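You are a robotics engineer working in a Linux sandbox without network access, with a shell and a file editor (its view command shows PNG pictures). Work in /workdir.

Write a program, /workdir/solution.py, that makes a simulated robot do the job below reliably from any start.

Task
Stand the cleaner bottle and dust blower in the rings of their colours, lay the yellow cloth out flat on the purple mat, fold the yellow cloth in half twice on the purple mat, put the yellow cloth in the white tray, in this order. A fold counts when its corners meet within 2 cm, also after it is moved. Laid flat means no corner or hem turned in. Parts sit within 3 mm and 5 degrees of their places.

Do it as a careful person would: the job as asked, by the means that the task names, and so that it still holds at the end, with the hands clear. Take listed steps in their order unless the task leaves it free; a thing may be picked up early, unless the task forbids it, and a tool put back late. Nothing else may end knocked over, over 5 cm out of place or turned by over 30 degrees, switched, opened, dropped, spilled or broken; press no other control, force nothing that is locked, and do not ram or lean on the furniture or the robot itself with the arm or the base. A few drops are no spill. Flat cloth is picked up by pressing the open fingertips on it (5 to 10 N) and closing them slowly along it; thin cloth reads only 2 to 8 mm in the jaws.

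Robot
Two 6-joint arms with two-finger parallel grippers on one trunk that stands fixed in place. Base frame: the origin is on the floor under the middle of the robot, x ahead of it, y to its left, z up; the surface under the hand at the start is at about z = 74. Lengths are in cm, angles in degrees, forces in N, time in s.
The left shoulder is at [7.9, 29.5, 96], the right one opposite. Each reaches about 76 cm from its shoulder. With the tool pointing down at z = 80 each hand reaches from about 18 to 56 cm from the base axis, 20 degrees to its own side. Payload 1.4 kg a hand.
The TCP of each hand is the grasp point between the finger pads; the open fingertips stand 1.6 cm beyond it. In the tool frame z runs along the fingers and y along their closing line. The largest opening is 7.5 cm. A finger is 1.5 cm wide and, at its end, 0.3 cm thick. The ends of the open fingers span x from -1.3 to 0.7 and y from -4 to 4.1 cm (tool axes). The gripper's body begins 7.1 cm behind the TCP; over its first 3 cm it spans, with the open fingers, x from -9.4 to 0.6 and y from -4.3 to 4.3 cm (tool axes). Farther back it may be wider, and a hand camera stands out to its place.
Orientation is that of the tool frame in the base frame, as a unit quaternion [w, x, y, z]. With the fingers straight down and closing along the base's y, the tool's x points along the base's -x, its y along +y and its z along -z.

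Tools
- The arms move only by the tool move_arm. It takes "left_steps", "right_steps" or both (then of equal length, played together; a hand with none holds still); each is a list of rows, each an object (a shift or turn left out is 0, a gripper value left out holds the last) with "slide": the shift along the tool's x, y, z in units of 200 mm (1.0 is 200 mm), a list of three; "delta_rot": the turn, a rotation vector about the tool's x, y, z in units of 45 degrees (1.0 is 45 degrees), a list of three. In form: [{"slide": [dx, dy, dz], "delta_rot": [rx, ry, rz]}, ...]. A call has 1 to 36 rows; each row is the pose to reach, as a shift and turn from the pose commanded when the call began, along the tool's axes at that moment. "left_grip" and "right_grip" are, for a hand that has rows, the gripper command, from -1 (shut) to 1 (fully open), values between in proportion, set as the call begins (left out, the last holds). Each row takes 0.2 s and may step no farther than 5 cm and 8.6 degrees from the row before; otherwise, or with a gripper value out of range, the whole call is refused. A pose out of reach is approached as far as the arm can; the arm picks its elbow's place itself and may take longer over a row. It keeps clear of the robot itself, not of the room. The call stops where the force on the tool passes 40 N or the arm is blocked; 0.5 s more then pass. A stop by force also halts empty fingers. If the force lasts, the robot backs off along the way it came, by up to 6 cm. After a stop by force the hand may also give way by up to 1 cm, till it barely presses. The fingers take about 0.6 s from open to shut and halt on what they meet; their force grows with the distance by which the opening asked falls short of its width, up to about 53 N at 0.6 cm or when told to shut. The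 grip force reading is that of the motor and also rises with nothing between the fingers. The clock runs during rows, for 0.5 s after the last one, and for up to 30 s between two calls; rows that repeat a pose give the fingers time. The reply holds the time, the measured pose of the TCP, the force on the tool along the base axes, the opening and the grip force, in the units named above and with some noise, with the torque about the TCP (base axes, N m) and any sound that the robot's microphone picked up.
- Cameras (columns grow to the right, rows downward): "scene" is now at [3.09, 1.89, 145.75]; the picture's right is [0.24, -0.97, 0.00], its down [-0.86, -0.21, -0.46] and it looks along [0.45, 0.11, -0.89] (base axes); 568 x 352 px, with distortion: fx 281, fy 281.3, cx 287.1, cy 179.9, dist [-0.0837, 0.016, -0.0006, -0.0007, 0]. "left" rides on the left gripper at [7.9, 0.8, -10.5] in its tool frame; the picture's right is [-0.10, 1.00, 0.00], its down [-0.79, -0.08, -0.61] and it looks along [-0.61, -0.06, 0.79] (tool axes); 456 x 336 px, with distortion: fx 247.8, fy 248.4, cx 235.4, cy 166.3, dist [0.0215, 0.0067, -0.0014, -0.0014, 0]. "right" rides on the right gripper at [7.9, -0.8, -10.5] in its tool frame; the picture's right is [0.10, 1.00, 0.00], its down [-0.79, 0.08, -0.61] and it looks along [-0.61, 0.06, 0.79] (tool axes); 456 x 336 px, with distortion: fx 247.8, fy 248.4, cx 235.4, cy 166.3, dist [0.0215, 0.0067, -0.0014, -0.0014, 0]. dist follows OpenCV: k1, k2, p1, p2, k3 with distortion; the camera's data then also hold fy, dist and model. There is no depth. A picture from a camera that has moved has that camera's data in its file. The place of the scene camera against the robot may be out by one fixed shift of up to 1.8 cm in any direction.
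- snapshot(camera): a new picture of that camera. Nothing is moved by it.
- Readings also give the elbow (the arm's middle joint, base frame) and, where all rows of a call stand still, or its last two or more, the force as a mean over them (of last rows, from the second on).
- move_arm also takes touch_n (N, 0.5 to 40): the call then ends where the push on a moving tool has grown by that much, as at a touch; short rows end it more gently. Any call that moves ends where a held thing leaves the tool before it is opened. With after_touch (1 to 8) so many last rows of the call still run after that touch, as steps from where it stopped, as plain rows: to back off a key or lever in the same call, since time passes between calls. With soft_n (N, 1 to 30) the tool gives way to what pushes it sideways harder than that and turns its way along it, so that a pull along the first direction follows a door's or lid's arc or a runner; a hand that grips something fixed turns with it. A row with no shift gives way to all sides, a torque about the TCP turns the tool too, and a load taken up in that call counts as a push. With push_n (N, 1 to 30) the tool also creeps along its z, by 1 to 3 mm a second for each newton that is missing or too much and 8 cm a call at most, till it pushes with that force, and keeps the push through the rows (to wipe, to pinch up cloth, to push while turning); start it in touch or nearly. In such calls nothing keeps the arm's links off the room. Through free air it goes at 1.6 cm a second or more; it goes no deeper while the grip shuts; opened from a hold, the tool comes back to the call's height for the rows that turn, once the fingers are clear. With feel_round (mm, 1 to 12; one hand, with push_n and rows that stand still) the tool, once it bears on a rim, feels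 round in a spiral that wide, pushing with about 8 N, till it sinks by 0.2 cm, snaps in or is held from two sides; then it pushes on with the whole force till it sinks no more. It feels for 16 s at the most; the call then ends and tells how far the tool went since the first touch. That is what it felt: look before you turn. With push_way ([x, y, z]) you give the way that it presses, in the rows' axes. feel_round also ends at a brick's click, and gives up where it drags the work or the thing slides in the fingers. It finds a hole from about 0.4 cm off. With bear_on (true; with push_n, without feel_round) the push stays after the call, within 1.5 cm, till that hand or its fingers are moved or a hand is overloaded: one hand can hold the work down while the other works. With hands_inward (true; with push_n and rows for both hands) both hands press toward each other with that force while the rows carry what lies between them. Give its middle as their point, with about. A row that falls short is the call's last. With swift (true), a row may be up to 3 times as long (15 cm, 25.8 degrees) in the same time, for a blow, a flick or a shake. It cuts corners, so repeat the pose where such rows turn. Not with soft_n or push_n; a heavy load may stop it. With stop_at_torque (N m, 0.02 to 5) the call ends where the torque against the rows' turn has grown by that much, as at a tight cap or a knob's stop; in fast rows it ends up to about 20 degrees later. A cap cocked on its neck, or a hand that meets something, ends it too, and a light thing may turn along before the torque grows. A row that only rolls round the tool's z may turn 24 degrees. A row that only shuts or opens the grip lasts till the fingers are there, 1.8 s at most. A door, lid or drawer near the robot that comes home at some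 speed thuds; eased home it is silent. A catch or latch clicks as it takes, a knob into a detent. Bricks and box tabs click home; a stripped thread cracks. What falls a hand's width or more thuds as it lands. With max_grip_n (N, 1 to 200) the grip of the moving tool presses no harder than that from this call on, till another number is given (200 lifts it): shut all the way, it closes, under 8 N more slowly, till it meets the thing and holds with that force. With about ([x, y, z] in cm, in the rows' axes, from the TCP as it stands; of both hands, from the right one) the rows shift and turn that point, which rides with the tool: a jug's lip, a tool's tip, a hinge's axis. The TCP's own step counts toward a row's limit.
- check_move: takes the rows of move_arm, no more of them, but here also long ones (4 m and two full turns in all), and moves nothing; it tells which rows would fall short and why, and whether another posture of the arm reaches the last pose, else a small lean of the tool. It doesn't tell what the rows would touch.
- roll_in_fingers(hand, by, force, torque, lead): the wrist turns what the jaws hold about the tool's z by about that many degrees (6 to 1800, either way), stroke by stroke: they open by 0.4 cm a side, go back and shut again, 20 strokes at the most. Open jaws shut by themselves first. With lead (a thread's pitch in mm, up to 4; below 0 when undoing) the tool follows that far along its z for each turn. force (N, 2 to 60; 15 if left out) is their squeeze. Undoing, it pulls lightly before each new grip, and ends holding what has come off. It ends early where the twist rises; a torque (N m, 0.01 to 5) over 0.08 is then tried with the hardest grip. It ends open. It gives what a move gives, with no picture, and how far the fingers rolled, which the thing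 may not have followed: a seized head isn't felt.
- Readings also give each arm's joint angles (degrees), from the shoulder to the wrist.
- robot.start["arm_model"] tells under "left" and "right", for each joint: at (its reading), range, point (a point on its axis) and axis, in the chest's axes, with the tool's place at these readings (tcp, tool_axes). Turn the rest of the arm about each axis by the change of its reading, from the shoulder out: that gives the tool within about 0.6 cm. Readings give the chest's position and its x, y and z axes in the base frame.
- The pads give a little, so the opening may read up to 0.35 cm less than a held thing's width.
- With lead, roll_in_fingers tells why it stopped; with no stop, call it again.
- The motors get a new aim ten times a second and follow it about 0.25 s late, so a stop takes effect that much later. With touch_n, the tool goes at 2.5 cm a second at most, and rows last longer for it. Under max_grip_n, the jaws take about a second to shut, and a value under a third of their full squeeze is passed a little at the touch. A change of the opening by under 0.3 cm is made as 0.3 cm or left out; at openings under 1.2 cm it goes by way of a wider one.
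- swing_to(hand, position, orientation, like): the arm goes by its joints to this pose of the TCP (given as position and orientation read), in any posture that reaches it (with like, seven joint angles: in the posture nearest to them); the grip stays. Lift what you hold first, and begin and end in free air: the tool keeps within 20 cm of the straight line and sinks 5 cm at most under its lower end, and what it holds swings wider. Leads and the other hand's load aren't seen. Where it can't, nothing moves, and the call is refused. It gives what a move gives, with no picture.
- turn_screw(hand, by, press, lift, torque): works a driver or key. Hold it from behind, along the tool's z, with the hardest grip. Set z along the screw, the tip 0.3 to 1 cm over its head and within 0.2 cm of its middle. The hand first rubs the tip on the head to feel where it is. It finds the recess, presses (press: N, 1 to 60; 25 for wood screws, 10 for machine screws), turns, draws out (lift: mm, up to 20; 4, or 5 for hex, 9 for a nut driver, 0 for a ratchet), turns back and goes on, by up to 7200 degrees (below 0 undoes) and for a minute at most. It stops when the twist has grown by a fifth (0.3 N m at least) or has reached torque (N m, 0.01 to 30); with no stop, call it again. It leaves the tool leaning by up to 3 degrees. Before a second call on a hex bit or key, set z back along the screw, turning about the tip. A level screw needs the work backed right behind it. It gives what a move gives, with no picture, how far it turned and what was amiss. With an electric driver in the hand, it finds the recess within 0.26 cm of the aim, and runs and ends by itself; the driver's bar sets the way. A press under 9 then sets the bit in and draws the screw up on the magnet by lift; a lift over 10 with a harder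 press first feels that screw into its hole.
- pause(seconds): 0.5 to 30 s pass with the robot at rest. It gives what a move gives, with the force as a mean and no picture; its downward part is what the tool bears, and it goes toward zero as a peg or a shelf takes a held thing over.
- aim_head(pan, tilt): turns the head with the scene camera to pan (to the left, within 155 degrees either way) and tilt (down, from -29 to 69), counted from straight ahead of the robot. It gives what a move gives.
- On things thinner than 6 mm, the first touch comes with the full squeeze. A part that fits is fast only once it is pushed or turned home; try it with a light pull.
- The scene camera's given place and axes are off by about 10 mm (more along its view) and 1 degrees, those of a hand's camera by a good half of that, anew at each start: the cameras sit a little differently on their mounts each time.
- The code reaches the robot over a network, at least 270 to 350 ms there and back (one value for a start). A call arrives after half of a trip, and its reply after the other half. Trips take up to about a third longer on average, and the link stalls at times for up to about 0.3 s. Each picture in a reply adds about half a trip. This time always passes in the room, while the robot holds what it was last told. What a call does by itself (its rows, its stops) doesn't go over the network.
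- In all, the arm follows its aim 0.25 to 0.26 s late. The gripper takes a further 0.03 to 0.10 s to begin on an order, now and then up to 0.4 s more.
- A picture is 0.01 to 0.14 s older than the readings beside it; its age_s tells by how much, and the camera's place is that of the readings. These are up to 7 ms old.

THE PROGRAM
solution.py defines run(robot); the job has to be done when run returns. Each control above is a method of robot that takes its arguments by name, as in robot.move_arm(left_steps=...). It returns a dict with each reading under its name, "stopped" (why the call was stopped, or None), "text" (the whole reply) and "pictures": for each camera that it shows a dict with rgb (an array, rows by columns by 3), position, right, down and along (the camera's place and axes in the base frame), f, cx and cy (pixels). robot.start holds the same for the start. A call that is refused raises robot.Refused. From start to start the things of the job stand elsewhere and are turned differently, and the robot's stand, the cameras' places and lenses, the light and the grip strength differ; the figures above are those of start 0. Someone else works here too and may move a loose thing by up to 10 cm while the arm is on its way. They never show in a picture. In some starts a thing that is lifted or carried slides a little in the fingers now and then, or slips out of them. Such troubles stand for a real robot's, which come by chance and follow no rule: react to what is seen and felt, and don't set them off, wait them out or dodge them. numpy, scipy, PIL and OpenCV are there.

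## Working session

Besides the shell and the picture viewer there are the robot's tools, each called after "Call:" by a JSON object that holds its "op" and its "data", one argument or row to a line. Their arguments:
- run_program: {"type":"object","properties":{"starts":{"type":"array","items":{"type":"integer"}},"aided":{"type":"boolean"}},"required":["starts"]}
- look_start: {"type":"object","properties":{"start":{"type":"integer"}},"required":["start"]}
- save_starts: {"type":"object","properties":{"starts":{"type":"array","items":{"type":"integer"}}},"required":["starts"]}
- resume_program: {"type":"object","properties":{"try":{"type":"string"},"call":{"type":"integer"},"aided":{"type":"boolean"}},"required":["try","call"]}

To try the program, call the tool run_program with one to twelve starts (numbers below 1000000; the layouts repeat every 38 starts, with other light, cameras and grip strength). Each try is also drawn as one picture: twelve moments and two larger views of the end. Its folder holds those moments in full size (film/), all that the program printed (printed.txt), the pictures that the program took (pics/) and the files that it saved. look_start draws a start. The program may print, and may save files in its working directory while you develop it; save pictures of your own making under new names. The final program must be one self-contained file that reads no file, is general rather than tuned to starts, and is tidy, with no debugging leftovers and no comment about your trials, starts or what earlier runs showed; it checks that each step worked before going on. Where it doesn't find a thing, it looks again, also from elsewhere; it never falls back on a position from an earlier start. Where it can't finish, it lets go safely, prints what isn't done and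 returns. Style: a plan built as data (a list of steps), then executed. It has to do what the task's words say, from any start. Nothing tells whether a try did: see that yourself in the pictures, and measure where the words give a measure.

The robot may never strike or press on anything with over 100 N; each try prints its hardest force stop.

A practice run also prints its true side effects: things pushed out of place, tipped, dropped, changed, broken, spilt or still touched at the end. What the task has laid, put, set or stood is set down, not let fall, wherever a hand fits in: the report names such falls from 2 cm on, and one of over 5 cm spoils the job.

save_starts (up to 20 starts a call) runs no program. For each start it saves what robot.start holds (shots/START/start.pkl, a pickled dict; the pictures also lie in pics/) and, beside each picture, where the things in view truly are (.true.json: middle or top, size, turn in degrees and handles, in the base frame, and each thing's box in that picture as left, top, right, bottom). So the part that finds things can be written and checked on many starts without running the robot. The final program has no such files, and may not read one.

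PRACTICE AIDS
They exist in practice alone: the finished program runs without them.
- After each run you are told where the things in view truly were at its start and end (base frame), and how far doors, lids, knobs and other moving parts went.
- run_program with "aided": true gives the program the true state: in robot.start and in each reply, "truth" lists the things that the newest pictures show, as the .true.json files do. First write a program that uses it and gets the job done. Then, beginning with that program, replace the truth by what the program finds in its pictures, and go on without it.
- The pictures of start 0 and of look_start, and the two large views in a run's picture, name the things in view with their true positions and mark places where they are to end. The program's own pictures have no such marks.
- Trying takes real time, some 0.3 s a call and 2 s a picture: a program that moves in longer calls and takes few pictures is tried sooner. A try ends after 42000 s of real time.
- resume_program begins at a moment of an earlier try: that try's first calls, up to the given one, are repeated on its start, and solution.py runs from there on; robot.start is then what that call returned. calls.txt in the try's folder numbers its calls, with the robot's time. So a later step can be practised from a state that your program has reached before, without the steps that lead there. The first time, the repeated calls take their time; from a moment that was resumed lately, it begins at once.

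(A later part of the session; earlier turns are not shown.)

```bash
cd /workdir && cat src/10_geometry.py src/20_rig.py
```

```text
import math

import cv2
import numpy as np
from scipy.spatial.transform import Rotation

HANDS = ("left", "right")
UP = np.array([0.0, 0.0, 1.0])
FINGERS_DOWN = np.diag([-1.0, 1.0, -1.0])
TIP = 1.6             # the fingertips stand this far beyond the TCP
JAWS = 7.5            # largest opening

# Hue and its leeway, range of saturation, range of brightness.
COLOURS = {"purple": (266, 30, (0.2, 1), (0.1, 1)), "yellow": (48, 17, (0.28, 1), (0.06, 1)),
           "red": (2, 20, (0.4, 1), (0.08, 1)), "blue": (214, 21, (0.33, 1), (0.1, 1)),
           "pale": (0, 180, (0, 0.27), (0.25, 1)), "black": (0, 180, (0, 1), (0, 0.27))}


class Trouble(Exception):
    """A step cannot be finished."""


class Setback(Exception):
    """One attempt at a step has failed."""


# ---------------------------------------------------------------- geometry

def turn(vector):
    """Rotation matrix of a rotation vector in degrees."""
    return Rotation.from_rotvec(np.array(vector, float), degrees=True).as_matrix()


def turn_of(matrix):
    return Rotation.from_matrix(matrix).as_rotvec(degrees=True)


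def unit(v):
    v = np.asarray(v, float)
    return v / (np.linalg.norm(v, axis=-1, keepdims=True) + 1e-12)


def length(v):
    return np.linalg.norm(v, axis=-1)


def heading(degrees):
    return np.array([math.cos(math.radians(degrees)), math.sin(math.radians(degrees))])


def bearing(v):
    return math.degrees(math.atan2(v[1], v[0]))


def wrap(degrees, period=360.0):
    return (degrees + period / 2) % period - period / 2


def left_of(v):
    v = np.asarray(v, float)
    return np.stack([-v[..., 1], v[..., 0]], -1)


def at(xy, z):
    xy = np.asarray(xy, float)[..., :2]
    return np.concatenate([xy, np.broadcast_to(z, xy.shape[:-1])[..., None]], -1)


def facing(yaw, lean=0.0, roll=0.0):
    """Tool axes with the camera looking along yaw and the fingers leaning that way from straight down."""
    return turn([0, 0, yaw]) @ turn([0, -lean, 0]) @ FINGERS_DOWN @ turn([0, 0, roll])


def other(hand):
    return HANDS[hand == "left"]


class Linkage:
    """Closed-form kinematics of one arm, with its lengths taken from the arm model."""

    JOINTS = [0, 1, 3, 4, 5, 6]

    def __init__(self, model, chest):
        points = np.array(model["point"], float)[self.JOINTS] + chest
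        axes = unit(np.array(model["axis"], float)[self.JOINTS])
        self.limits = np.array(model["range"], float)[self.JOINTS]
        self.base = points[0, :2]
        self.sign = np.sign(axes[0, 2])
        self.shoulder = np.array([length(points[1, :2] - self.base), points[1, 2]])
        self.upper = length(points[2] - points[1])
        self.fore = length(points[3] - points[2])
        reading = np.array(model["at"], float)[self.JOINTS]
        out = at(heading(self.sign * reading[0]), 0)
        forearm = points[3] - points[2]
        self.crook = reading[1] + reading[2] - math.degrees(math.atan2(forearm @ out, forearm[2]))
        wrist = points[4] + axes[4] * ((points[3] - points[4]) @ axes[4])
        self.link = length(wrist - points[3])
        self.wrist = np.array(model["tool_axes"], float) @ (wrist - chest - model["tcp"])

    def chain(self, q):
        """Shoulder, elbow and both wrist joints, then the TCP and the tool axes."""
        yaw = self.sign * q[0]
        out = at(heading(yaw), 0)
        joints = [at(self.base, self.shoulder[1]) + out * self.shoulder[0]]
        pitch = q[1] + q[2] + q[3]
        for size, angle in ((self.upper, q[1]), (self.fore, q[1] + q[2] - self.crook), (self.link, pitch)):
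            joints.append(joints[-1] + size * (out * math.sin(math.radians(angle)) + UP * math.cos(math.radians(angle))))
        first, second, third = turn([[0, 0, yaw], [0, pitch - 180, 0], [self.sign * (90 - q[4]), 0, 0]])
        axes = first @ second @ third @ FINGERS_DOWN @ turn([0, 0, self.sign * q[5]])
        return np.array(joints), joints[-1] - axes @ self.wrist, axes

    def forward(self, q):
        return self.chain(q)[1:]

    def inverse(self, position, axes):
        """Joint angles for a tool pose; a negative elbow angle says that it is too far away."""
        wrist = position + axes @ self.wrist
        yaw = bearing(wrist[:2] - self.base)
        out = at(heading(yaw), 0)
        along = axes[:, 2]
        pitch = math.atan2(along @ out, along[2]) % (2 * math.pi)
        swing = math.degrees(math.asin(np.clip(along[:2] @ left_of(out), -1, 1)))
        r = length(wrist[:2] - self.base) - self.shoulder[0] - self.link * math.sin(pitch)
        z = wrist[2] - self.shoulder[1] - self.link * math.cos(pitch)
        cosine = (r * r + z * z - self.upper ** 2 - self.fore ** 2) / (2 * self.upper * self.fore)
        bend = math.acos(min(max(cosine, -1), 1))
        shoulder = math.degrees(math.atan2(r, z) - math.atan2(self.fore * math.sin(bend), self.upper + self.fore * math.cos(bend)))
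        elbow = math.degrees(bend) + self.crook - 200 * max(cosine - 1, 0)
        back = out * math.cos(pitch) - UP * math.sin(pitch)
        roll = math.degrees(math.atan2(-(back @ axes[:, 1]), back @ axes[:, 0]))
        return np.array([self.sign * yaw, shoulder, elbow, math.degrees(pitch) - shoulder - elbow,
                         90 - self.sign * swing, self.sign * roll])

    def slack(self, q):
        """Degrees left before a joint ends or the elbow is straight."""
        return min((q - self.limits[:, 0]).min(), (self.limits[:, 1] - q).min(), q[2] - self.crook - 12)


class View:
    """A picture with its camera: projects points of the room and casts rays through pixels."""

    def __init__(self, picture):
        self.rgb = np.asarray(picture["rgb"])
        self.given = (np.array(picture["position"], float),
                      Rotation.from_matrix(np.array([picture[k] for k in ("right", "down", "along")], float).T).as_matrix())
        self.position, self.axes = self.given
        self.focal = picture["f"]
        self.lens = np.array([[picture["f"], 0, picture["cx"]], [0, picture.get("fy", picture["f"]), picture["cy"]], [0, 0, 1.0]])
        self.distortion = np.array(picture.get("dist", np.zeros(5)), float)
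        self.smooth = cv2.GaussianBlur(self.rgb.astype(np.float32), (0, 0), 0.7)
        self.hue, self.saturation, self.value = cv2.split(cv2.cvtColor(self.smooth / 255, cv2.COLOR_RGB2HSV))
        self.colours = {}

    def project(self, points):
        local = (np.asarray(points, float) - self.position) @ self.axes
        x, y = np.moveaxis(local[..., :2] / np.maximum(local[..., 2:], 1e-3), -1, 0)
        r2 = np.minimum(x * x + y * y, 2.5)
        k1, k2, p1, p2, k3 = self.distortion
        gain = 1 + r2 * (k1 + r2 * (k2 + r2 * k3))
        u = x * gain + 2 * p1 * x * y + p2 * (r2 + 2 * x * x)
        v = y * gain + p1 * (r2 + 2 * y * y) + 2 * p2 * x * y
        return np.stack([u, v], -1) * self.lens.diagonal()[:2] + self.lens[:2, 2]

    def local_rays(self, pixels):
        pixels = np.asarray(pixels, float)
        if not pixels.size:
            return np.zeros((0, 3))
        flat = cv2.undistortPointsIter(pixels.reshape(-1, 1, 2), self.lens, self.distortion, None, None,
                                       (cv2.TERM_CRITERIA_COUNT, 12, 0))
        return unit(at(flat.reshape(pixels.shape), 1.0))

    def rays(self, pixels):
        return self.local_rays(pixels) @ self.axes.T

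    def on_plane(self, pixels, z):
        rays = self.rays(pixels)
        return self.position + rays * ((z - self.position[2]) / np.minimum(rays[..., 2:], -1e-3))

    def shows(self, pixels, margin=2):
        height, width = self.hue.shape
        return np.all((pixels >= margin) & (pixels <= np.array([width, height]) - 1 - margin), -1)

    def colour(self, name):
        """Which pixels have a named colour."""
        if name not in self.colours:
            hue, width, saturation, value = COLOURS[name]
            self.colours[name] = ((np.abs(wrap(self.hue - hue)) <= width) & (self.saturation >= saturation[0]) &
                                  (self.saturation <= saturation[1]) & (self.value >= value[0]) & (self.value <= value[1]))
        return self.colours[name]


def sample(image, pixels):
    """Values of an image between its pixels; zero outside of it."""
    spots = np.asarray(pixels, np.float32)
    rows = spots.reshape(-1, spots.shape[-2] if spots.ndim > 1 else 1, 2)
    if not rows.size:
        return np.zeros(spots.shape[:-1] + image.shape[2:])
    return cv2.remap(np.asarray(image, np.float32), rows, None, cv2.INTER_LINEAR).reshape(spots.shape[:-1] + image.shape[2:])


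def outlines(mask, least=100):
    found = cv2.findContours(mask.astype(np.uint8), cv2.RETR_EXTERNAL, cv2.CHAIN_APPROX_NONE)[0]
    return sorted((c[:, 0].astype(float) for c in found if cv2.contourArea(c) >= least), key=len, reverse=True)


def outward(outline, span=3):
    """Unit normals of a closed outline."""
    normals = unit(left_of(np.roll(outline, -span, 0) - np.roll(outline, span, 0)))
    return -normals * np.sign(cv2.contourArea(outline.astype(np.float32), True))


def steepest(image, pixels, normals, reach):
    """Where a grey image rises most along each normal, or a coloured one changes most, and by how much a pixel."""
    steps = np.arange(-reach - 0.5, reach + 0.51, 0.25)
    values = sample(image, pixels[:, None] + steps[:, None] * normals[:, None])
    rise = values[:, 4:] - values[:, :-4]
    if rise.ndim == 3:
        rise = length(rise)
    peak = rise.max(1)
    near = np.abs(np.arange(rise.shape[1]) - rise.argmax(1)[:, None]) < 8
    weight = np.clip(rise - 0.7 * peak[:, None], 0, None) * near
    return pixels + normals * (weight @ steps[2:-2] / (weight.sum(1) + 1e-9))[:, None], peak


def grid(reach, step):
    """Points of a square grid round the origin."""
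    ticks = np.arange(-reach, reach + step / 2, step)
    return np.stack(np.meshgrid(ticks, ticks, indexing="ij"), -1).reshape(-1, 2)


# ---------------------------------------------------------------- the robot

class Arm:
    """One arm: its linkage, its calibration and the pose that it was last told."""

    def __init__(self, hand, start):
        self.hand = hand
        self.linkage = Linkage(start["arm_model"][hand], np.array(start["chest position"], float))
        self.offsets = np.zeros(6)
        self.take(start)
        self.told = self.read
        self.adrift = False

    def take(self, reply):
        w, x, y, z = reply[self.hand + "_orientation"]
        self.read = np.array(reply[self.hand + "_position"], float), Rotation.from_quat([x, y, z, w]).as_matrix()
        self.joints = self.linkage.inverse(*self.read)
        self.gap = reply[self.hand + "_finger_gap"]
        self.force = np.array(reply.get(self.hand + "_mean force", reply[self.hand + "_ft_force"]), float)

    @property
    def pose(self):
        """Where the tool truly is."""
        return self.linkage.forward(self.joints + self.offsets)

    @property
    def goal(self):
        """Where the tool would truly be if it had followed its last command exactly."""
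        return self.linkage.forward(self.linkage.inverse(*self.told) + self.offsets)

    def command_for(self, pose):
        q = self.linkage.inverse(*pose)
        if q[2] <= self.linkage.crook:
            return pose
        return self.linkage.forward(q - self.offsets)

    def slack(self, pose):
        return self.linkage.slack(self.linkage.inverse(*pose) - self.offsets)

    def bearing_to(self, point):
        return bearing(np.asarray(point)[:2] - self.linkage.base)


def between(a, b, share):
    return a[0] + (b[0] - a[0]) * share, a[1] @ turn(turn_of(a[1].T @ b[1]) * share)


def shifted(pose, shift):
    return pose[0] + shift, pose[1]


def in_steps(starts, legs, step, twist=7.5):
    """Cuts the legs of a way into steps; a leg holds one pose for each hand."""
    rows = []
    for leg in legs:
        count = max(max(length(b[0] - a[0]) / step, length(turn_of(a[1].T @ b[1])) / twist) for a, b in zip(starts, leg))
        count = max(1, math.ceil(count))
        rows += [[between(a, b, (i + 1) / count) for a, b in zip(starts, leg)] for i in range(count)]
        starts = leg
    return rows


class Rig:
    """The robot, moved by true poses in the base frame."""

    def __init__(self, robot):
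        self.robot = robot
        self.arms = {hand: Arm(hand, robot.start) for hand in HANDS}

    def call(self, name, **arguments):
        reply = getattr(self.robot, name)(**arguments)
        if "left_position" in reply:
            for arm in self.arms.values():
                arm.take(reply)
        return reply

    def move(self, ways, step=3.5, hold=0, opening=None, exact=False, **options):
        """Moves the hands through their way points, step cm a row; says whether they got through.

        With exact, the command makes up for how far each hand now rests off its last command."""
        arms = [self.arms[hand] for hand in ways]
        ways = [way if isinstance(way, list) else [way] for way in ways.values()]
        if exact:
            ways = [[shifted(pose, np.clip(arm.goal[0] - arm.pose[0], -1, 1)) for pose in way] for arm, way in zip(arms, ways)]
        rows = in_steps([arm.goal for arm in arms], zip(*ways), step)
        rows = [[arm.command_for(pose) for arm, pose in zip(arms, row)] for row in rows + rows[-1:] * hold]
        rows = in_steps([arm.told for arm in arms], rows, 4.9, 8.4)
        for first in range(0, len(rows), 36):
            part = rows[first:first + 36]
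            arguments = dict(options)
            for arm, poses in zip(arms, zip(*part)):
                position, axes = arm.told
                arguments[arm.hand + "_steps"] = [{"slide": ((p - position) @ axes / 20).round(6).tolist(),
                                                   "delta_rot": (turn_of(axes.T @ a) / 45).round(6).tolist()} for p, a in poses]
                if opening is not None:
                    arguments[arm.hand + "_grip"] = 2 * opening / JAWS - 1
            reply = self.call("move_arm", **arguments)
            yielding = "push_n" in options or "soft_n" in options
            short = bool(reply["stopped"])
            for arm, pose in zip(arms, part[-1]):
                short |= not yielding and (length(arm.read[0] - pose[0]) > 2.5 or length(turn_of(arm.read[1].T @ pose[1])) > 8)
            for arm, pose in zip(arms, part[-1]):
                arm.told = arm.read if short or yielding or arm.adrift else pose
                arm.adrift = short or yielding
            if short:
                return False
        return True

    def grip(self, hands, opening, **options):
        """Opens or shuts fingers with the hands at rest."""
        for hand in hands:
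            options.update({hand + "_steps": [{}], hand + "_grip": 2 * opening / JAWS - 1})
        self.call("move_arm", **options)
```

```bash
cd /workdir && cat src/50_sheet.py src/60_job.py
```

```text
# ---------------------------------------------------------------- the cloth in a picture

SIDE = 35.4
DIAGONAL = SIDE * math.sqrt(2)


def own_fingers(view):
    """Mask of what a hand's own fingers and body hide from its camera."""
    mask = np.zeros(view.hue.shape, np.uint8)
    if view.name in HANDS:
        finger = np.array([(x, view.gap / 2 + y, z) for z, xs, ys in ((TIP, (-0.8, 0.7), (0, 0.4)), (-7, (-9.4, 0.7), (0, 2.4)))
                           for x in xs for y in ys])
        body = np.array([(x, y, z) for x in (-9.4, 0.7) for y in (-6.2, 6.2) for z in (-6.8, -9)])
        for part in (finger, finger * [1, -1, 1], body):
            pixels = view.project(view.hand_pose[0] + part @ view.hand_pose[1].T)
            cv2.fillConvexPoly(mask, cv2.convexHull(np.clip(pixels, -2000, 2000).astype(np.int32)), 1)
    return cv2.dilate(mask, np.ones((13, 13)))


class Sheet:
    """The outline of the cloth on the table, anticlockwise, as one picture shows it."""

    SPACING = 0.25

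    def __init__(self, view, survey, height=0.2):
        pixels = np.argwhere(view.colour("yellow"))[:, ::-1]
        x, y = survey.to_mat(view.on_plane(pixels, survey.table)).T
        mask = np.zeros(view.hue.shape, np.uint8)
        mask[pixels[:, 1], pixels[:, 0]] = (np.abs(x) < MAT[0] / 2 + 0.5) & (np.abs(y) < 53)
        patches = outlines(cv2.morphologyEx(mask, cv2.MORPH_OPEN, np.ones((3, 3))), 150)
        if not patches:
            raise Setback("the yellow cloth is not in sight")
        pixels = max(patches, key=lambda outline: cv2.contourArea(outline.astype(np.float32)))
        pixels = steepest(view.smooth @ np.float32([0.5, 0.5, -1]), pixels, -outward(pixels, 2), 2)[0]
        sure = view.shows(pixels, 4) & (sample(own_fingers(view), pixels) == 0)
        rows = np.c_[view.on_plane(pixels, survey.table + height)[:, :2].clip(-150, 150), sure]
        if cv2.contourArea(rows[:, :2].astype(np.float32), True) < 0:
            rows = rows[::-1]
        along = np.cumsum(length(rows[:, :2] - np.roll(rows[:, :2], 1, 0)))
        rows = np.array([np.interp(np.arange(0, along[-1], self.SPACING), along, column, period=along[-1]) for column in rows.T]).T
        self.points, self.sure = rows[:, :2], rows[:, 2] > 0.99
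        self.share = cv2.contourArea(self.points.astype(np.float32)) / SIDE ** 2

    def extreme(self, way, near=None, within=5.0):
        """Index of the point that lies farthest along a way, of all or of those near a place."""
        reach = self.points @ way
        if near is None:
            return reach.argmax()
        close = (length(self.points - near) < within) & self.sure
        index = np.where(close, reach, -np.inf).argmax()
        if not close[np.arange(index - 2, index + 3) % len(close)].all():
            raise Setback("the yellow cloth is not where it was seen")
        return index

    def hems(self, index, span=4.0):
        """The directions in which the outline leaves one or more of its points."""
        steps = round(span / self.SPACING)
        return [unit(self.points[(index + way * steps) % len(self.points)] - self.points[index]) for way in (1, -1)]

    def corner(self, index):
        """A point of the outline, the way into the cloth from it and its inner angle."""
        ahead, back = self.hems(index)
        angle = (bearing(back) - bearing(ahead)) % 360
        return self.points[index], heading(bearing(ahead) + angle / 2), angle

    def tips(self):
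        """Indices of the points that stand out, the sharpest first."""
        found = {self.extreme(heading(way)) for way in range(0, 360, 15)}
        return sorted(found, key=lambda index: abs(self.corner(index)[2] - 80))

    def four(self, yaw):
        """Indices of the four corners, anticlockwise from the near right one as seen along a yaw."""
        box = cv2.boxPoints(cv2.minAreaRect(self.points.astype(np.float32)))
        yaw += wrap(bearing(box[1] - box[0]) - yaw, 90)
        return [self.extreme(heading(yaw + way)) for way in (-135, -45, 45, 135)]

    def side(self, first, last):
        """The outline from one point on to another, and how far inside of their chord it runs."""
        points = self.points[np.arange(first, first + (last - first) % len(self.points) + 1) % len(self.points)]
        return points, (points - points[0]) @ left_of(unit(points[-1] - points[0]))


# ---------------------------------------------------------------- the job

# Poses for the survey: distance from the arm's base, bearing from the mat's middle, height, turn, lean.
LOOKS = [(30, 0, 27, 0, 15), (33, -16, 22, 60, 10), (40, 0, 29, 35, 35), (41, 8, 21, 75, 5), (50, 0, 22, 0, 30),
         (41, -8, 21, -75, 5), (40, 0, 29, -35, 35), (33, 16, 22, -60, 10), (26, 0, 21, 0, -8)]

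# Balls (x, y, z, radius in the tool's frame) that cover a finger, from its inner face on, and the rest of the hand.
FINGER_BALLS = np.array([(0, 0.15, 1, 0.6), (-1, 0.7, -2, 1.4), (-1, 1, -5.5, 1.5), (-4, 1, -5.5, 1.5), (-8, 1, -7, 1.5)])
HAND_BALLS = np.array([(-4.4, 0, -12, 4.6), (-4.4, 0, -17, 4.5), (8, 0, -11, 2.4)])
PLATE = np.array([17.5, 42.0, 88.0])            # how far the robot's own plate reaches ahead, aside and up


def box_distance(beyond):
    """Distance from a box, given how far points lie beyond its faces."""
    return length(np.maximum(beyond, 0)) + np.minimum(beyond.max(-1), 0)


class Worker:
    """Moves and looks that every step of the job needs."""

    def __init__(self, robot):
        self.rig = Rig(robot)
        self.arms = self.rig.arms
        self.survey = Survey(self.rig)
        self.poses = {}         # where the bottle and the blower were last seen
        self.tray = None        # its middle and turn

    @property
    def table(self):
        return self.survey.table

    def parked(self, hand):
        way = self.survey.mat_yaw + (26 if hand == "left" else -12)
        return at(self.arms[hand].linkage.base + 17 * heading(way), self.table + 26), facing(way)

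    def park(self, *hands):
        ways = {hand: self.route(hand, self.parked(hand)) for hand in hands or HANDS
                if length(self.arms[hand].pose[0] - self.parked(hand)[0]) > 2}
        if ways:
            self.rig.move(ways, opening=JAWS)

    def in_tray(self, spot, height=TRAY_FLOOR):
        return at(self.tray[0] + turn([0, 0, self.tray[1]])[:2, :2] @ spot, self.table + height)

    def free_space(self, points, ignore):
        """Distance of each point from all on and round the table that a hand must not hit."""
        height = points[:, 2] - self.table
        x, y = self.survey.to_mat(points).T
        gaps = [MAT[0] / 2 - x, y + 52,
                box_distance(np.c_[points[:, 0], np.abs(points[:, 1]), points[:, 2]] - PLATE)]
        gaps += [box_distance(np.c_[length(points[:, :2] - arm.linkage.base) - 7, points[:, 2] - 104]) for arm in self.arms.values()]
        if self.tray:
            x, y = ((points[:, :2] - self.tray[0]) @ turn([0, 0, self.tray[1]])[:2, :2]).T
            rim = box_distance(np.abs(np.c_[x, y]) - TRAY / 2)
            walls = np.minimum(np.abs(rim), np.maximum(np.abs(x - 8.6), rim))
            gaps.append(box_distance(np.c_[walls - 0.3, height - TRAY_RIM - 0.8]))
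        for thing, (base, frame) in self.poses.items():
            if thing is not ignore:
                local = (points - base) @ frame
                gaps.append(box_distance(np.c_[length(local[:, :2]) - thing.radius, local[:, 2] - thing.height, -local[:, 2]]))
        return np.min(gaps, 0)

    def margin(self, hand, poses, ignore=None, load=None):
        """The least room, in cm, that the hand and the joints have at these poses; a load is a thing and its hold."""
        finger = FINGER_BALLS + [0, JAWS / 2, 0, 0]
        balls = [finger, finger * [1, -1, 1, 1], HAND_BALLS]
        if load:
            ignore, (base, frame) = load
            balls.append([(*(base + frame[:, 2] * level), ignore.radius) for level in np.arange(1.5, ignore.height - 1, 2.5)])
        balls = np.vstack(balls)
        points = np.vstack([position + balls[:, :3] @ axes.T for position, axes in poses])
        may_touch = np.tile(balls[:, 2] > -3, len(poses))
        gaps = np.minimum(self.free_space(points, ignore), points[:, 2] - self.table + 2.5 * may_touch)
        return min((gaps - np.tile(balls[:, 3], len(poses))).min(), min(self.arms[hand].slack(pose) for pose in poses) / 4)

    def route(self, hand, goal, load=None):
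        """Way points to a pose: straight if that is clear, else over or round what stands in the way."""
        arm = self.arms[hand]
        start = arm.goal
        joints = [arm.linkage.inverse(*pose) for pose in (start, goal)]
        side = at(unit(left_of(goal[0][:2] - start[0][:2])), 0)
        enough = min(2.5, self.margin(hand, [start, goal], load=load) - 0.1)
        tried = []
        for rise, aside in [(None, 0), (0, 0), (4, 0), (0, 7), (0, -7), (8, 0), (0, 13), (0, -13), (12, 0), (6, 10), (6, -10)]:
            way = []
            for share in (0.12, 0.5, 0.88):
                position = between(start, goal, share)[0] + side * aside * math.sin(math.pi * share) ** 0.5
                if rise is not None:
                    position[2] = max(start[0][2], goal[0][2]) + rise
                way.append((position, arm.linkage.forward(joints[0] + (joints[1] - joints[0]) * share)[1]))
            way.append(goal)
            tried.append((self.margin(hand, [row[0] for row in in_steps([start], zip(way), 3, 20)], load=load), way))
            if tried[-1][0] >= enough:
                return way
        return max(tried, key=lambda entry: entry[0])[1]

    def travel(self, hand, goal, load=None, **options):
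        return self.rig.move({hand: self.route(hand, goal, load)}, **options)

    def tips(self, hand):
        """Where the fingertips of a hand were last sent, with the tool's axes."""
        position, axes = self.arms[hand].goal
        return position + TIP * axes[:, 2], axes

    def reaching(self, hand, tips):
        """The tool's pose for given fingertips, with the fingers pitched outward as far as the arm's reach demands."""
        arm = self.arms[hand]
        hinge = at(heading(arm.bearing_to(tips[0]) - 90), 0)
        tried = []
        for pitch in range(95):
            axes = turn(hinge * pitch) @ tips[1]
            pose = tips[0] - TIP * axes[:, 2], axes
            tried.append((arm.slack(pose), pose))
            if tried[-1][0] > 7:
                break
        return max(tried, key=lambda entry: entry[0])[1]

    def sweep(self, ways, step=2.2, **options):
        """Moves the fingertips of the hands through their way points at an even pace."""
        rows = in_steps([self.tips(hand) for hand in ways], zip(*ways.values()), step, 6)
        ways = {hand: [self.reaching(hand, tips) for tips in way] for hand, way in zip(ways, zip(*rows))}
        return self.rig.move(ways, step=4.5, **options)

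    def find_mat(self):
        view = self.survey.view("scene", self.rig.robot.start["pictures"]["scene"])
        for pan in (None, 0, -40, 40):
            if pan is not None:
                self.rig.call("aim_head", pan=pan, tilt=58)
                view = self.survey.look("scene")
            if self.survey.find_mat(view):
                return
        raise Trouble("the purple mat is not in sight")

    def calibrate(self):
        survey = self.survey
        self.find_mat()
        self.park()
        self.rig.call("aim_head", pan=bearing(survey.from_mat([0, 3])), tilt=60)
        view = survey.look("scene")
        survey.find_mat(view)
        survey.add(view)
        for hand, arm in self.arms.items():
            views = []
            for reach, swing, height, twist, lean in LOOKS:
                way = arm.bearing_to(survey.mat_middle) + swing
                pose = at(arm.linkage.base + reach * heading(way), self.table + height), facing(way + twist, lean)
                if arm.slack(pose) > 2:
                    self.rig.move({hand: pose}, hold=1)
                    views.append(survey.look(hand))
                    survey.add(views[-1])
            survey.add_fingers(views)
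            self.park(hand)
        if survey.solve() > 1.5:
            raise Trouble("the cameras do not agree on the mat's place")

    def overview(self):
        """A picture of the bench with both arms out of the way."""
        self.park()
        return self.survey.look("scene")

    def locate_tray(self, view):
        near = self.tray or (self.survey.from_mat([-14, 36]), self.survey.mat_yaw)
        score, middle, yaw = find_tray(view, self.table, *near)
        if score > 0.09:
            self.tray = middle, yaw
        return score > 0.09
```

```bash
cd /workdir && cat src/80_cloth.py dev/e12.py dev/hooks.py
```

```text
SIGN = {"left": 1, "right": -1}
CORNER_DEPTH = 2.8          # how far from its tip a corner is pinched


class Draper:
    """Pinches up the cloth, trails it over the mat and lets go of it."""

    def __init__(self, worker):
        self.worker = worker
        self.rig, self.survey, self.arms = worker.rig, worker.survey, worker.arms
        self.held = {}          # for each hand that holds cloth, how far its fingers were apart

    def lay_out_bench(self):
        """Chooses the line along which the cloth is laid: before the robot, on the mat and clear of the tray."""
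        x, y = self.survey.to_mat(np.mean([arm.linkage.base for arm in self.arms.values()], 0))
        tray = self.survey.to_mat(self.worker.tray[0])[1] - TRAY[1] / 2
        middle = min(np.clip(y, -4.5, 2), tray - SIDE / 2 - 2)
        self.origin = np.array([x - 6, middle])
        self.near, self.wall, self.tray_side = -MAT[0] / 2 - self.origin[0], -52 - middle, tray - middle

    def spot(self, ahead, aside):
        return self.survey.from_mat(self.origin + [ahead, aside])

    def on_bench(self, point):
        return self.survey.to_mat(point) - self.origin

    def tips(self, hand, ahead, aside, height, yaw, lean=10.0, tilt=0.0):
        """Fingertips over a spot of the bench; the yaw counts from its forward way and is kept within the wrist's range."""
        spot = self.spot(ahead, aside)
        way = self.arms[hand].bearing_to(spot)
        yaw = way + np.clip(wrap(self.survey.mat_yaw + yaw - way), -100, 100)
        return at(spot, self.worker.table + height), turn([0, 0, yaw]) @ turn([tilt, 0, 0]) @ facing(0, lean)

    def touching(self, point, axes, height):
        return at(point, self.worker.table + height) - TIP * axes[:, 2], axes

    def sheet(self, camera="scene"):
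        return Sheet(self.survey.look(camera), self.survey)

    def posture(self, hand, point, way):
        """Merit and axes of the best way to pinch at a point with the pinched ridge running along a way."""
        options = []
        for twist in (0, 180, 15, -15, 165, -165, 30, -30, 150, -150):
            for lean in (8, 0, 16, 24, 31, 38, 44):
                axes = facing(bearing(way) + twist, lean)
                margin = self.worker.margin(hand, [self.touching(point, axes, height) for height in (0, 7)])
                options.append((min(margin, 1.5) - 0.03 * abs(wrap(twist, 180)) - 0.01 * abs(lean - 8) - 0.001 * abs(twist), axes))
        return max(options, key=lambda option: option[0])

    def hover(self, hand, point, way, opening=4.0, height=7.0):
        """Brings the opened fingers over a point; gives the tool's axes."""
        merit, axes = self.posture(hand, point, way)
        if merit < -1 or not self.worker.travel(hand, self.touching(point, axes, height), opening=opening, hold=1, max_grip_n=200):
            raise Setback(f"the {hand} hand does not get at the cloth")
        return axes

    def pinch(self, hand, point, axes):
        """Presses the open fingertips on the cloth and closes them along it."""
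        arm = self.arms[hand]
        opening = arm.gap
        self.rig.move({hand: self.touching(point, axes, 1.5)}, step=1.5, exact=True)
        self.rig.move({hand: self.touching(point, axes, -1)}, step=0.3, touch_n=3.5, exact=True)
        press = {"push_n": 6, "push_way": (arm.told[1].T @ -UP).tolist()}
        self.rig.move({hand: arm.goal}, hold=3, **press)
        self.rig.move({hand: arm.goal}, hold=7, opening=0, **press)
        self.held[hand] = opening
        self.carry({hand: [(at(self.worker.tips(hand)[0], self.worker.table + 1.5), axes)]}, step=1)

    def pinch_corner(self, hand, sheet, index):
        """Pinches a corner of the outline after a look at it from close by."""
        tip, inward, _ = sheet.corner(index)
        axes = self.hover(hand, tip + CORNER_DEPTH * inward, inward)
        sheet = self.sheet(hand)
        tip, inward, _ = sheet.corner(sheet.extreme(-inward, tip))
        self.pinch(hand, tip + CORNER_DEPTH * inward, axes)

    def carry(self, ways, **options):
        if not self.worker.sweep(ways, **options) or any(self.arms[hand].gap < 0.08 for hand in self.held):
            raise Setback("the cloth did not come along")

    def release(self, *hands):
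        """Sets the fingertips on the table and opens them there, which spreads the pinched ridge."""
        self.worker.sweep({hand: [(at(self.worker.tips(hand)[0], self.worker.table - 0.4), self.worker.tips(hand)[1])]
                           for hand in hands}, step=0.5, hold=1, exact=True)
        self.rig.grip(hands, max(self.held.pop(hand) for hand in hands))
        self.worker.sweep({hand: [shifted(self.worker.tips(hand), height * UP) for height in (1.5, 9)] for hand in hands})

    def put_down(self):
        """Lays down whatever the hands still hold, and gets them clear of it."""
        holding = [hand for hand in self.held if self.arms[hand].gap >= 0.08]
        ways = {}
        for hand in holding:
            ahead, aside = np.clip(self.on_bench(self.worker.tips(hand)[0]), (32, self.wall + 12), (55, self.tray_side - 6))
            ways[hand] = [self.tips(hand, ahead, aside, 2, -30 * SIGN[hand])]
        if ways:
            self.worker.sweep(ways)
        self.held.clear()
        self.rig.grip(HANDS, 4)
        self.worker.sweep({hand: [(at(self.worker.tips(hand)[0], max(self.worker.tips(hand)[0][2], self.worker.table + 12)),
                                   self.worker.tips(hand)[1])] for hand in HANDS})

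    def apart(self):
        return length(self.worker.tips("left")[0] - self.worker.tips("right")[0])

    def carry_pair(self, stations, yaws, **options):
        """Carries the cloth between both hands; a station gives ahead, aside, height and the hands' distance."""
        self.carry({hand: [self.tips(hand, ahead, aside + sign * span / 2, height, -sign * yaw)
                           for (ahead, aside, height, span), yaw in zip(stations, yaws)]
                    for hand, sign in SIGN.items()}, **options)


class Spreader(Draper):
    """Lays the cloth out flat."""

    def trail(self):
        """Lets the cloth hang from the right hand and trails it over the bench; its farthest corner ends last."""
        start = np.array([38.0, min(self.tray_side - 11, 17)])
        way = heading(-math.degrees(math.asin(min((start[1] - self.wall - 11) / 54, 1))))
        start[0] -= 14 * way[0]
        here = self.on_bench(self.worker.tips("right")[0])
        lifted = (here + start) / 2
        self.carry({"right": [self.tips("right", *lifted, 36, 30), self.tips("right", *start, 52, 60)]}, step=2.8, hold=4)
        self.carry({"right": [self.tips("right", *(start + far * way), height, yaw)
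                              for far, height, yaw in ((1, 47, 60), (38, 8, 50), (54, 3, 45))]})

    def hold_corner(self, sheet):
        """Gets a true corner into the right hand: then the trailed cloth is as long as its diagonal."""
        choices = [index for index in sheet.tips() if self.posture("right", *sheet.corner(index)[:2])[0] > 0.6]
        if not choices:
            raise Setback("the right hand does not get at the cloth")
        index = choices[self.attempts % len(choices)]
        for _ in range(4):
            self.pinch_corner("right", sheet, index)
            self.trail()
            sheet, held = self.sheet(), self.worker.tips("right")[0][:2]
            index = length(sheet.points - held).argmax()
            if length(sheet.points[index] - held) > DIAGONAL - CORNER_DEPTH - 4:
                return sheet, index
            self.release("right")
        raise Setback("no corner of the cloth came free")

    def lay_forward(self, span, aside, end):
        near = max(self.near + 2, 25)
        here = np.mean([self.on_bench(self.worker.tips(hand)[0]) for hand in HANDS], 0)
        self.carry_pair([(*(here + [near + 6, aside]) / 2, 18, min(span, self.apart()) - 1), (near + 3, aside, 39, span - 0.5),
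                         (near, aside, 37, span)], (45, 45, 45), hold=4)
        self.carry_pair([(near, aside, 34, span), (near + 27, aside, 7, span), (end - 1, aside, 2, span), (end, aside, 1.5, span - 0.6)],
                        (45, 30, 10, 10))

    def lay_backward(self, span):
        self.carry_pair([(45, 0, 20, span - 1), (60, 0, 37, span - 0.3), (68, 0, 37, span)], (55, 80, 80), hold=4)
        self.carry_pair([(67, 0, 33, span), (40, 0, 6, span), (31, 0, 2, span), (30, 0, 1.5, span - 0.6)], (80, 50, 45, 45))

    def open_out(self, sheet):
        """Gets two neighbouring corners into the hands and lays the cloth down by them."""
        sheet, index = self.hold_corner(sheet)
        held = self.worker.tips("right")[0][:2]
        across = left_of(unit(sheet.points[index] - held))
        options = []
        for way in (across, -across):
            shoulder = sheet.points[sheet.extreme(way)]
            along = unit(held - shoulder)
            point = shoulder - 2.4 * way + 1.5 * along
            options.append((min((shoulder - held) @ way, 10) + 3 * self.posture("left", point, along)[0], point, along))
        _, point, along = max(options, key=lambda option: option[0])
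        self.pinch("left", point, self.hover("left", point, along))
        span = self.apart()
        self.lay_forward(span, self.tray_side - 12 - span / 2, 63)
        self.release("left")
        self.worker.park("left")
        sheet = self.sheet()
        self.pinch_corner("left", sheet, sheet.extreme(heading(self.survey.mat_yaw - 155)))
        self.lay_forward(SIDE - 1.41 * CORNER_DEPTH, 0, 66)
        self.release(*HANDS)

    def lay_again(self, sheet, forward):
        """Takes both far or both near corners and lays the cloth down by them."""
        corners = sheet.four(self.survey.mat_yaw)
        for hand, index in zip(HANDS, (corners[2], corners[1]) if forward else (corners[3], corners[0])):
            self.pinch_corner(hand, sheet, index)
        span = SIDE - 1.41 * CORNER_DEPTH + 0.7
        if forward:
            self.lay_forward(span, 0, 66)
        else:
            self.lay_backward(span)
        self.release(*HANDS)

    def is_flat(self, sheet):
        corners = sheet.four(self.survey.mat_yaw)
        points = sheet.points[corners]
        bulge = max(np.abs(sheet.side(first, last)[1]).max() for first, last in zip(corners, np.roll(corners, -1)))
        return (sheet.share > 0.955 and bulge < 1.3 and length(points - np.roll(points, 1, 0)).min() > SIDE - 2 and
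                length(points - np.roll(points, 2, 0)).min() > DIAGONAL - 2.2)

    def spread(self):
        forward = None
        for self.attempts in range(8):
            try:
                view = self.worker.overview()
                self.worker.locate_tray(view)
                self.lay_out_bench()
                sheet = Sheet(view, self.survey)
                if self.is_flat(sheet):
                    return
                if forward is None or sheet.share < 0.68:
                    self.open_out(sheet)
                    forward = False
                else:
                    self.lay_again(sheet, forward)
                    forward = not forward
            except Setback as setback:
                self.setback(setback)
                forward = None
        raise Trouble("the yellow cloth does not lie flat")

    def setback(self, setback):
        self.put_down()
trace(Stander, 'pick', 'insert', 'stands', 'set_down', 'lay_anew')
after(Draper, 'pinch', lambda s, r, hand, p, axes: dbg('pinched', hand, p, 'yaw %.0f lean %.0f' % (bearing(axes[:2, 1]) - 90, math.degrees(math.acos(-axes[2, 2]))), 'gap', s.arms[hand].gap, LOG[-1][2][hand + '_finger_force']))
after(Spreader, 'is_flat', lambda s, r, sheet: dbg('flat?', r, flat_text(s, sheet)))
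before(Spreader, 'setback', lambda s, e: (dbg('SETBACK', e, [a.gap for a in s.arms.values()]), peek('setback')))
for n in ('open_out', 'lay_again', 'trail'): before(Spreader, n, lambda s, *a, n=n: dbg('--', n, short(a[1:])))
def fold_test(d, w):
    sheet = Sheet(w.overview(), w.survey); P = sheet.points[sheet.four(w.survey.mat_yaw)]
    for h, (a, b) in zip(HANDS, ((P[2], P[3]), (P[0], P[1]))):
        n = left_of(unit(b - a)); p = (a + b) / 2 + 1.5 * n
        axes = d.hover(h, p, n, 3.5, 15); s = d.sheet(h); u = unit(b - a)
        try:
            a2, b2 = s.points[s.extreme(unit(-u - n), a)], s.points[s.extreme(unit(u - n), b)]; dbg('hem', h, a, b, 'close', a2 - a, b2 - b)
            m = (a2 + b2) / 2; near = s.sure & (np.abs((s.points - m) @ u) < 2) & (np.abs((s.points - m) @ n) < 4)
            p = m + n * (np.median((s.points[near] - m) @ n) + 1.5)
        except Setback as e: dbg('no close look', e)
        d.pinch(h, p, axes)
    D = d.apart() + .5
    def pair(st, **k): d.carry({h: [d.tips(h, x, s * sp / 2, z, -s * 88, 10, s * t) for x, z, sp, t in st] for h, s in SIGN.items()}, **k)
    x0 = d.on_bench(p)[0]
    pair([(x0, 10, D, 0), (x0 + 4, 21, D, 10), (57, 20, D, 20)], hold=4); peek('hang1')
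    pair([(55, 16, D, 30), (42, 4, D, 35), (34, 1.5, D, 40), (33, .8, D - .5, 40)], step=2)
    w.rig.grip(HANDS, 2.5); d.held.clear()
    w.sweep({h: [shifted(w.tips(h), v) for v in ([-2, 0, .5], [-4, 0, 9])] for h in HANDS}); peek('f1', 'left'); peek('f1', 'right')
    TAG[0] = 'fold1'; sheet = Sheet(w.overview(), w.survey); dbg('fold1', flat_text(d, sheet)); save_state(w, 'fold1')
    P = sheet.points[sheet.four(w.survey.mat_yaw)]; c = P.mean(0); n = unit(P[1] + P[2] - P[0] - P[3])
    v = start_number() % 3; opening, shift = [(7, 0), (5, 0), (7, 3)][v]; dbg('variant', opening, shift)
    d.pinch('left', c + shift * n, d.hover('left', c + shift * n, n, opening)); peek('two', 'left')
    x, y = d.on_bench(c + shift * n)
    d.carry({'left': [d.tips('left', x, y, 10, 0), d.tips('left', x, y - 3, 22, 0), d.tips('left', x, y - 13, 21, 0)]}, hold=3); peek('hang2')
    d.carry({'left': [d.tips('left', x, y - 12, 17, 0), d.tips('left', x, y + 2, 4, 0, 10, -30), d.tips('left', x, y + 9, 1, 0, 10, -40)]}, step=2)
    w.rig.grip(['left'], 3); d.held.clear()
    w.sweep({'left': [shifted(w.tips('left'), v) for v in ([0, 2, .5], [0, 4, 9])]}); peek('f2', 'left')
    TAG[0] = 'fold2'; sheet = Sheet(w.overview(), w.survey); dbg('fold2', flat_text(d, sheet)); save_state(w, 'fold2')
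def run(robot):
    w = Worker(robot); st = Stander(w); WORK.append(w)
    try:
        w.calibrate()
        dbg('mat', w.survey.state[33:37])
        for thing in (BOTTLE, BLOWER):
            st.stand(thing); dbg('DONE', thing.name, now())
        w.park(); save_state(w, 'stood'); WORK.append(1)
        d = Spreader(w); d.spread(); save_state(w, 'flat')
        fold_test(d, w)
    except (Trouble, Setback) as e:
        print('Trouble', e); dbg('TROUBLE', e); peek('trouble')
    finally:
        dump(robot, TAGS)


import pickle, time, sys, os
TAGS = []; TAG = [None]; WORK = []
LOG = []
OUT = open('dbg.txt', 'w')
np.set_printoptions(suppress=True, linewidth=220, precision=2)
def dbg(*a): print('[%d]' % len(LOG), *a, file=OUT, flush=True)
_call = Rig.call
def _logged(self, name, **kw):
    t0 = time.time()
    r = _call(self, name, **kw)
    LOG.append((name, {k: (v if not k.endswith('_steps') else len(v)) for k, v in kw.items()}, {k: v for k, v in r.items() if k != 'text'}, time.time() - t0))
    if name == 'snapshot':
        f = sys._getframe(1); names = []
        while f and len(names) < 1:
            if f.f_code.co_name not in ('look', 'sheet', 'overview', 'g', 'call', '<lambda>'): names.append(f.f_code.co_name)
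            f = f.f_back
        TAGS.append((TAG[0] or names[0], len(LOG))); TAG[0] = None
        c = next((t for t in r.get('truth', []) if 'cloth' in t['name']), None)
        if c and kw['camera'] == 'scene' and WORK and WORK[0].tray and WORK[1:]: dbg('  <%s>' % TAGS[-1][0], cloth_text(c))
    for k, v in r.items():
        if 'out of reach' in k: dbg('   REACH', k[:10], v[:120])
    if r.get('stopped') and not (kw.get('touch_n') and 'as much as was asked' in r['stopped']): dbg('   STOPPED', r['stopped'][:150])
    return r
Rig.call = _logged
def truth(robot, key, top=False):
    for r in [l[2] for l in LOG[::-1]] + [robot.start]:
        for t in r.get('truth', []):
            if key in t['name'] and ('top' in t) == top: return t
def dump(robot, extra=None):
    pickle.dump(dict(start=robot.start, log=LOG, extra=extra), open('log.pkl', 'wb'))
def short(v):
    if isinstance(v, Shape): return v.name
    if isinstance(v, View): return '<%s>' % getattr(v, 'name', '')
    if isinstance(v, np.ndarray):
        if v.shape == (3, 3): return 'R(z=%s)' % v[:, 2].round(2)
        return str(v.round(2)) if v.size < 13 else '<%s>' % (v.shape,)
    if isinstance(v, (tuple, list)): return '(' + ', '.join(short(x) for x in v[:6]) + ')'
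    if isinstance(v, dict): return '{' + ', '.join(f'{short(k)}: {short(x)}' for k, x in v.items()) + '}'
    if isinstance(v, (float, np.floating)): return '%.2f' % v
    return str(v)[:40]
def trace(cls, *names, args=False):
    for name in names:
        def make(f, name):
            def g(self, *a, **k):
                t0 = time.process_time(); r = f(self, *a, **k)
                dbg(name, short(a) if args else '', '->', short(r), '(%.1fs)' % (time.process_time() - t0) if time.process_time() - t0 > 1 else ''); return r
            return g
        setattr(cls, name, make(getattr(cls, name), name))
def save_state(w, name):
    sv = w.survey
    pickle.dump(dict(state=sv.state, prior=sv.prior, mounts=sv.mounts, tray=w.tray, poses={t.name: p for t, p in w.poses.items()}, told={h: a.told for h, a in w.arms.items()},
                     start={k: v for k, v in w.rig.robot.start.items() if k in ('arm_model', 'chest position')}, call=len(LOG)), open(name + '.pkl', 'wb'))
    dbg('saved', name)
def load_state(robot, path):
    S = pickle.load(open('/workdir/runs/' + path + '.pkl', 'rb'))
    robot.start.update(S['start'])
    w = Worker(robot); sv = w.survey; sv.state, sv.prior, sv.mounts, w.tray = S['state'], S['prior'], S['mounts'], S['tray']
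    for t in RINGS:
        if t.name in S['poses']: w.poses[t] = S['poses'][t.name]
    for h, a in w.arms.items(): a.offsets = sv.state[sv.PARTS[h]][:6]; a.told = S['told'][h]
    return w
def now(): return next((l[2]['t'] for l in LOG[::-1] if 't' in l[2]), 0)
def own(C):
    w = WORK[0]; tm = truth(w.rig.robot, 'mat', True); C = np.array(C, float)
    return at(w.survey.from_mat((C[:, :2] - tm['top'][:2]) @ turn([0, 0, 45 * round(w.survey.mat_yaw / 45)])[:2, :2]), C[:, 2] - 74) if tm else C
def cloth_text(c):
    C = own(c['own_corners'])
    return 't=%.0f open %.2f top %.1f ' % (now(), c['lies_open'], c['top_z'] - 74) + ' '.join('(%.1f %.1f %.1f)' % tuple(p) for p in C) + ' sides ' + str(length(C - np.roll(C, -1, 0)).round(1))
def peek(tag, cam='scene'):
    TAG[0] = tag; return WORK[0].survey.look(cam)
def after(cls, name, f):
    old = getattr(cls, name)
    def g(self, *a, **k):
        r = old(self, *a, **k); f(self, r, *a, **k); return r
    setattr(cls, name, g)
def before(cls, name, f):
    old = getattr(cls, name)
    def g(self, *a, **k):
        f(self, *a, **k); return old(self, *a, **k)
    setattr(cls, name, g)
def start_number(): return int(os.getcwd().split('start')[-1])
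def flat_text(self, sheet):
    f = sheet.four(self.survey.mat_yaw); P = sheet.points[f]
    return 'share %.3f' % sheet.share + ' sides %s diag %s' % (length(P - np.roll(P, -1, 0)).round(1), length(P[:2] - P[2:]).round(1)) + ' ang %s' % [round(sheet.corner(i)[2]) for i in f] + ' dev ' + ' '.join('%.1f/%.1f' % (sheet.side(a, b)[1].min(), sheet.side(a, b)[1].max()) for a, b in zip(f, f[1:] + f[:1]))
def watch_margin(w, ways, **k):
    for h, way in ways.items():
        rows = in_steps([w.tips(h)], zip(way), 4, 20); m = [w.margin(h, [w.reaching(h, r[0])]) for r in rows]
        if min(m) < 0.3: dbg('   margin', h, '%.1f' % min(m), 'at', rows[int(np.argmin(m))][0][0])
before(Worker, 'sweep', watch_margin)
```

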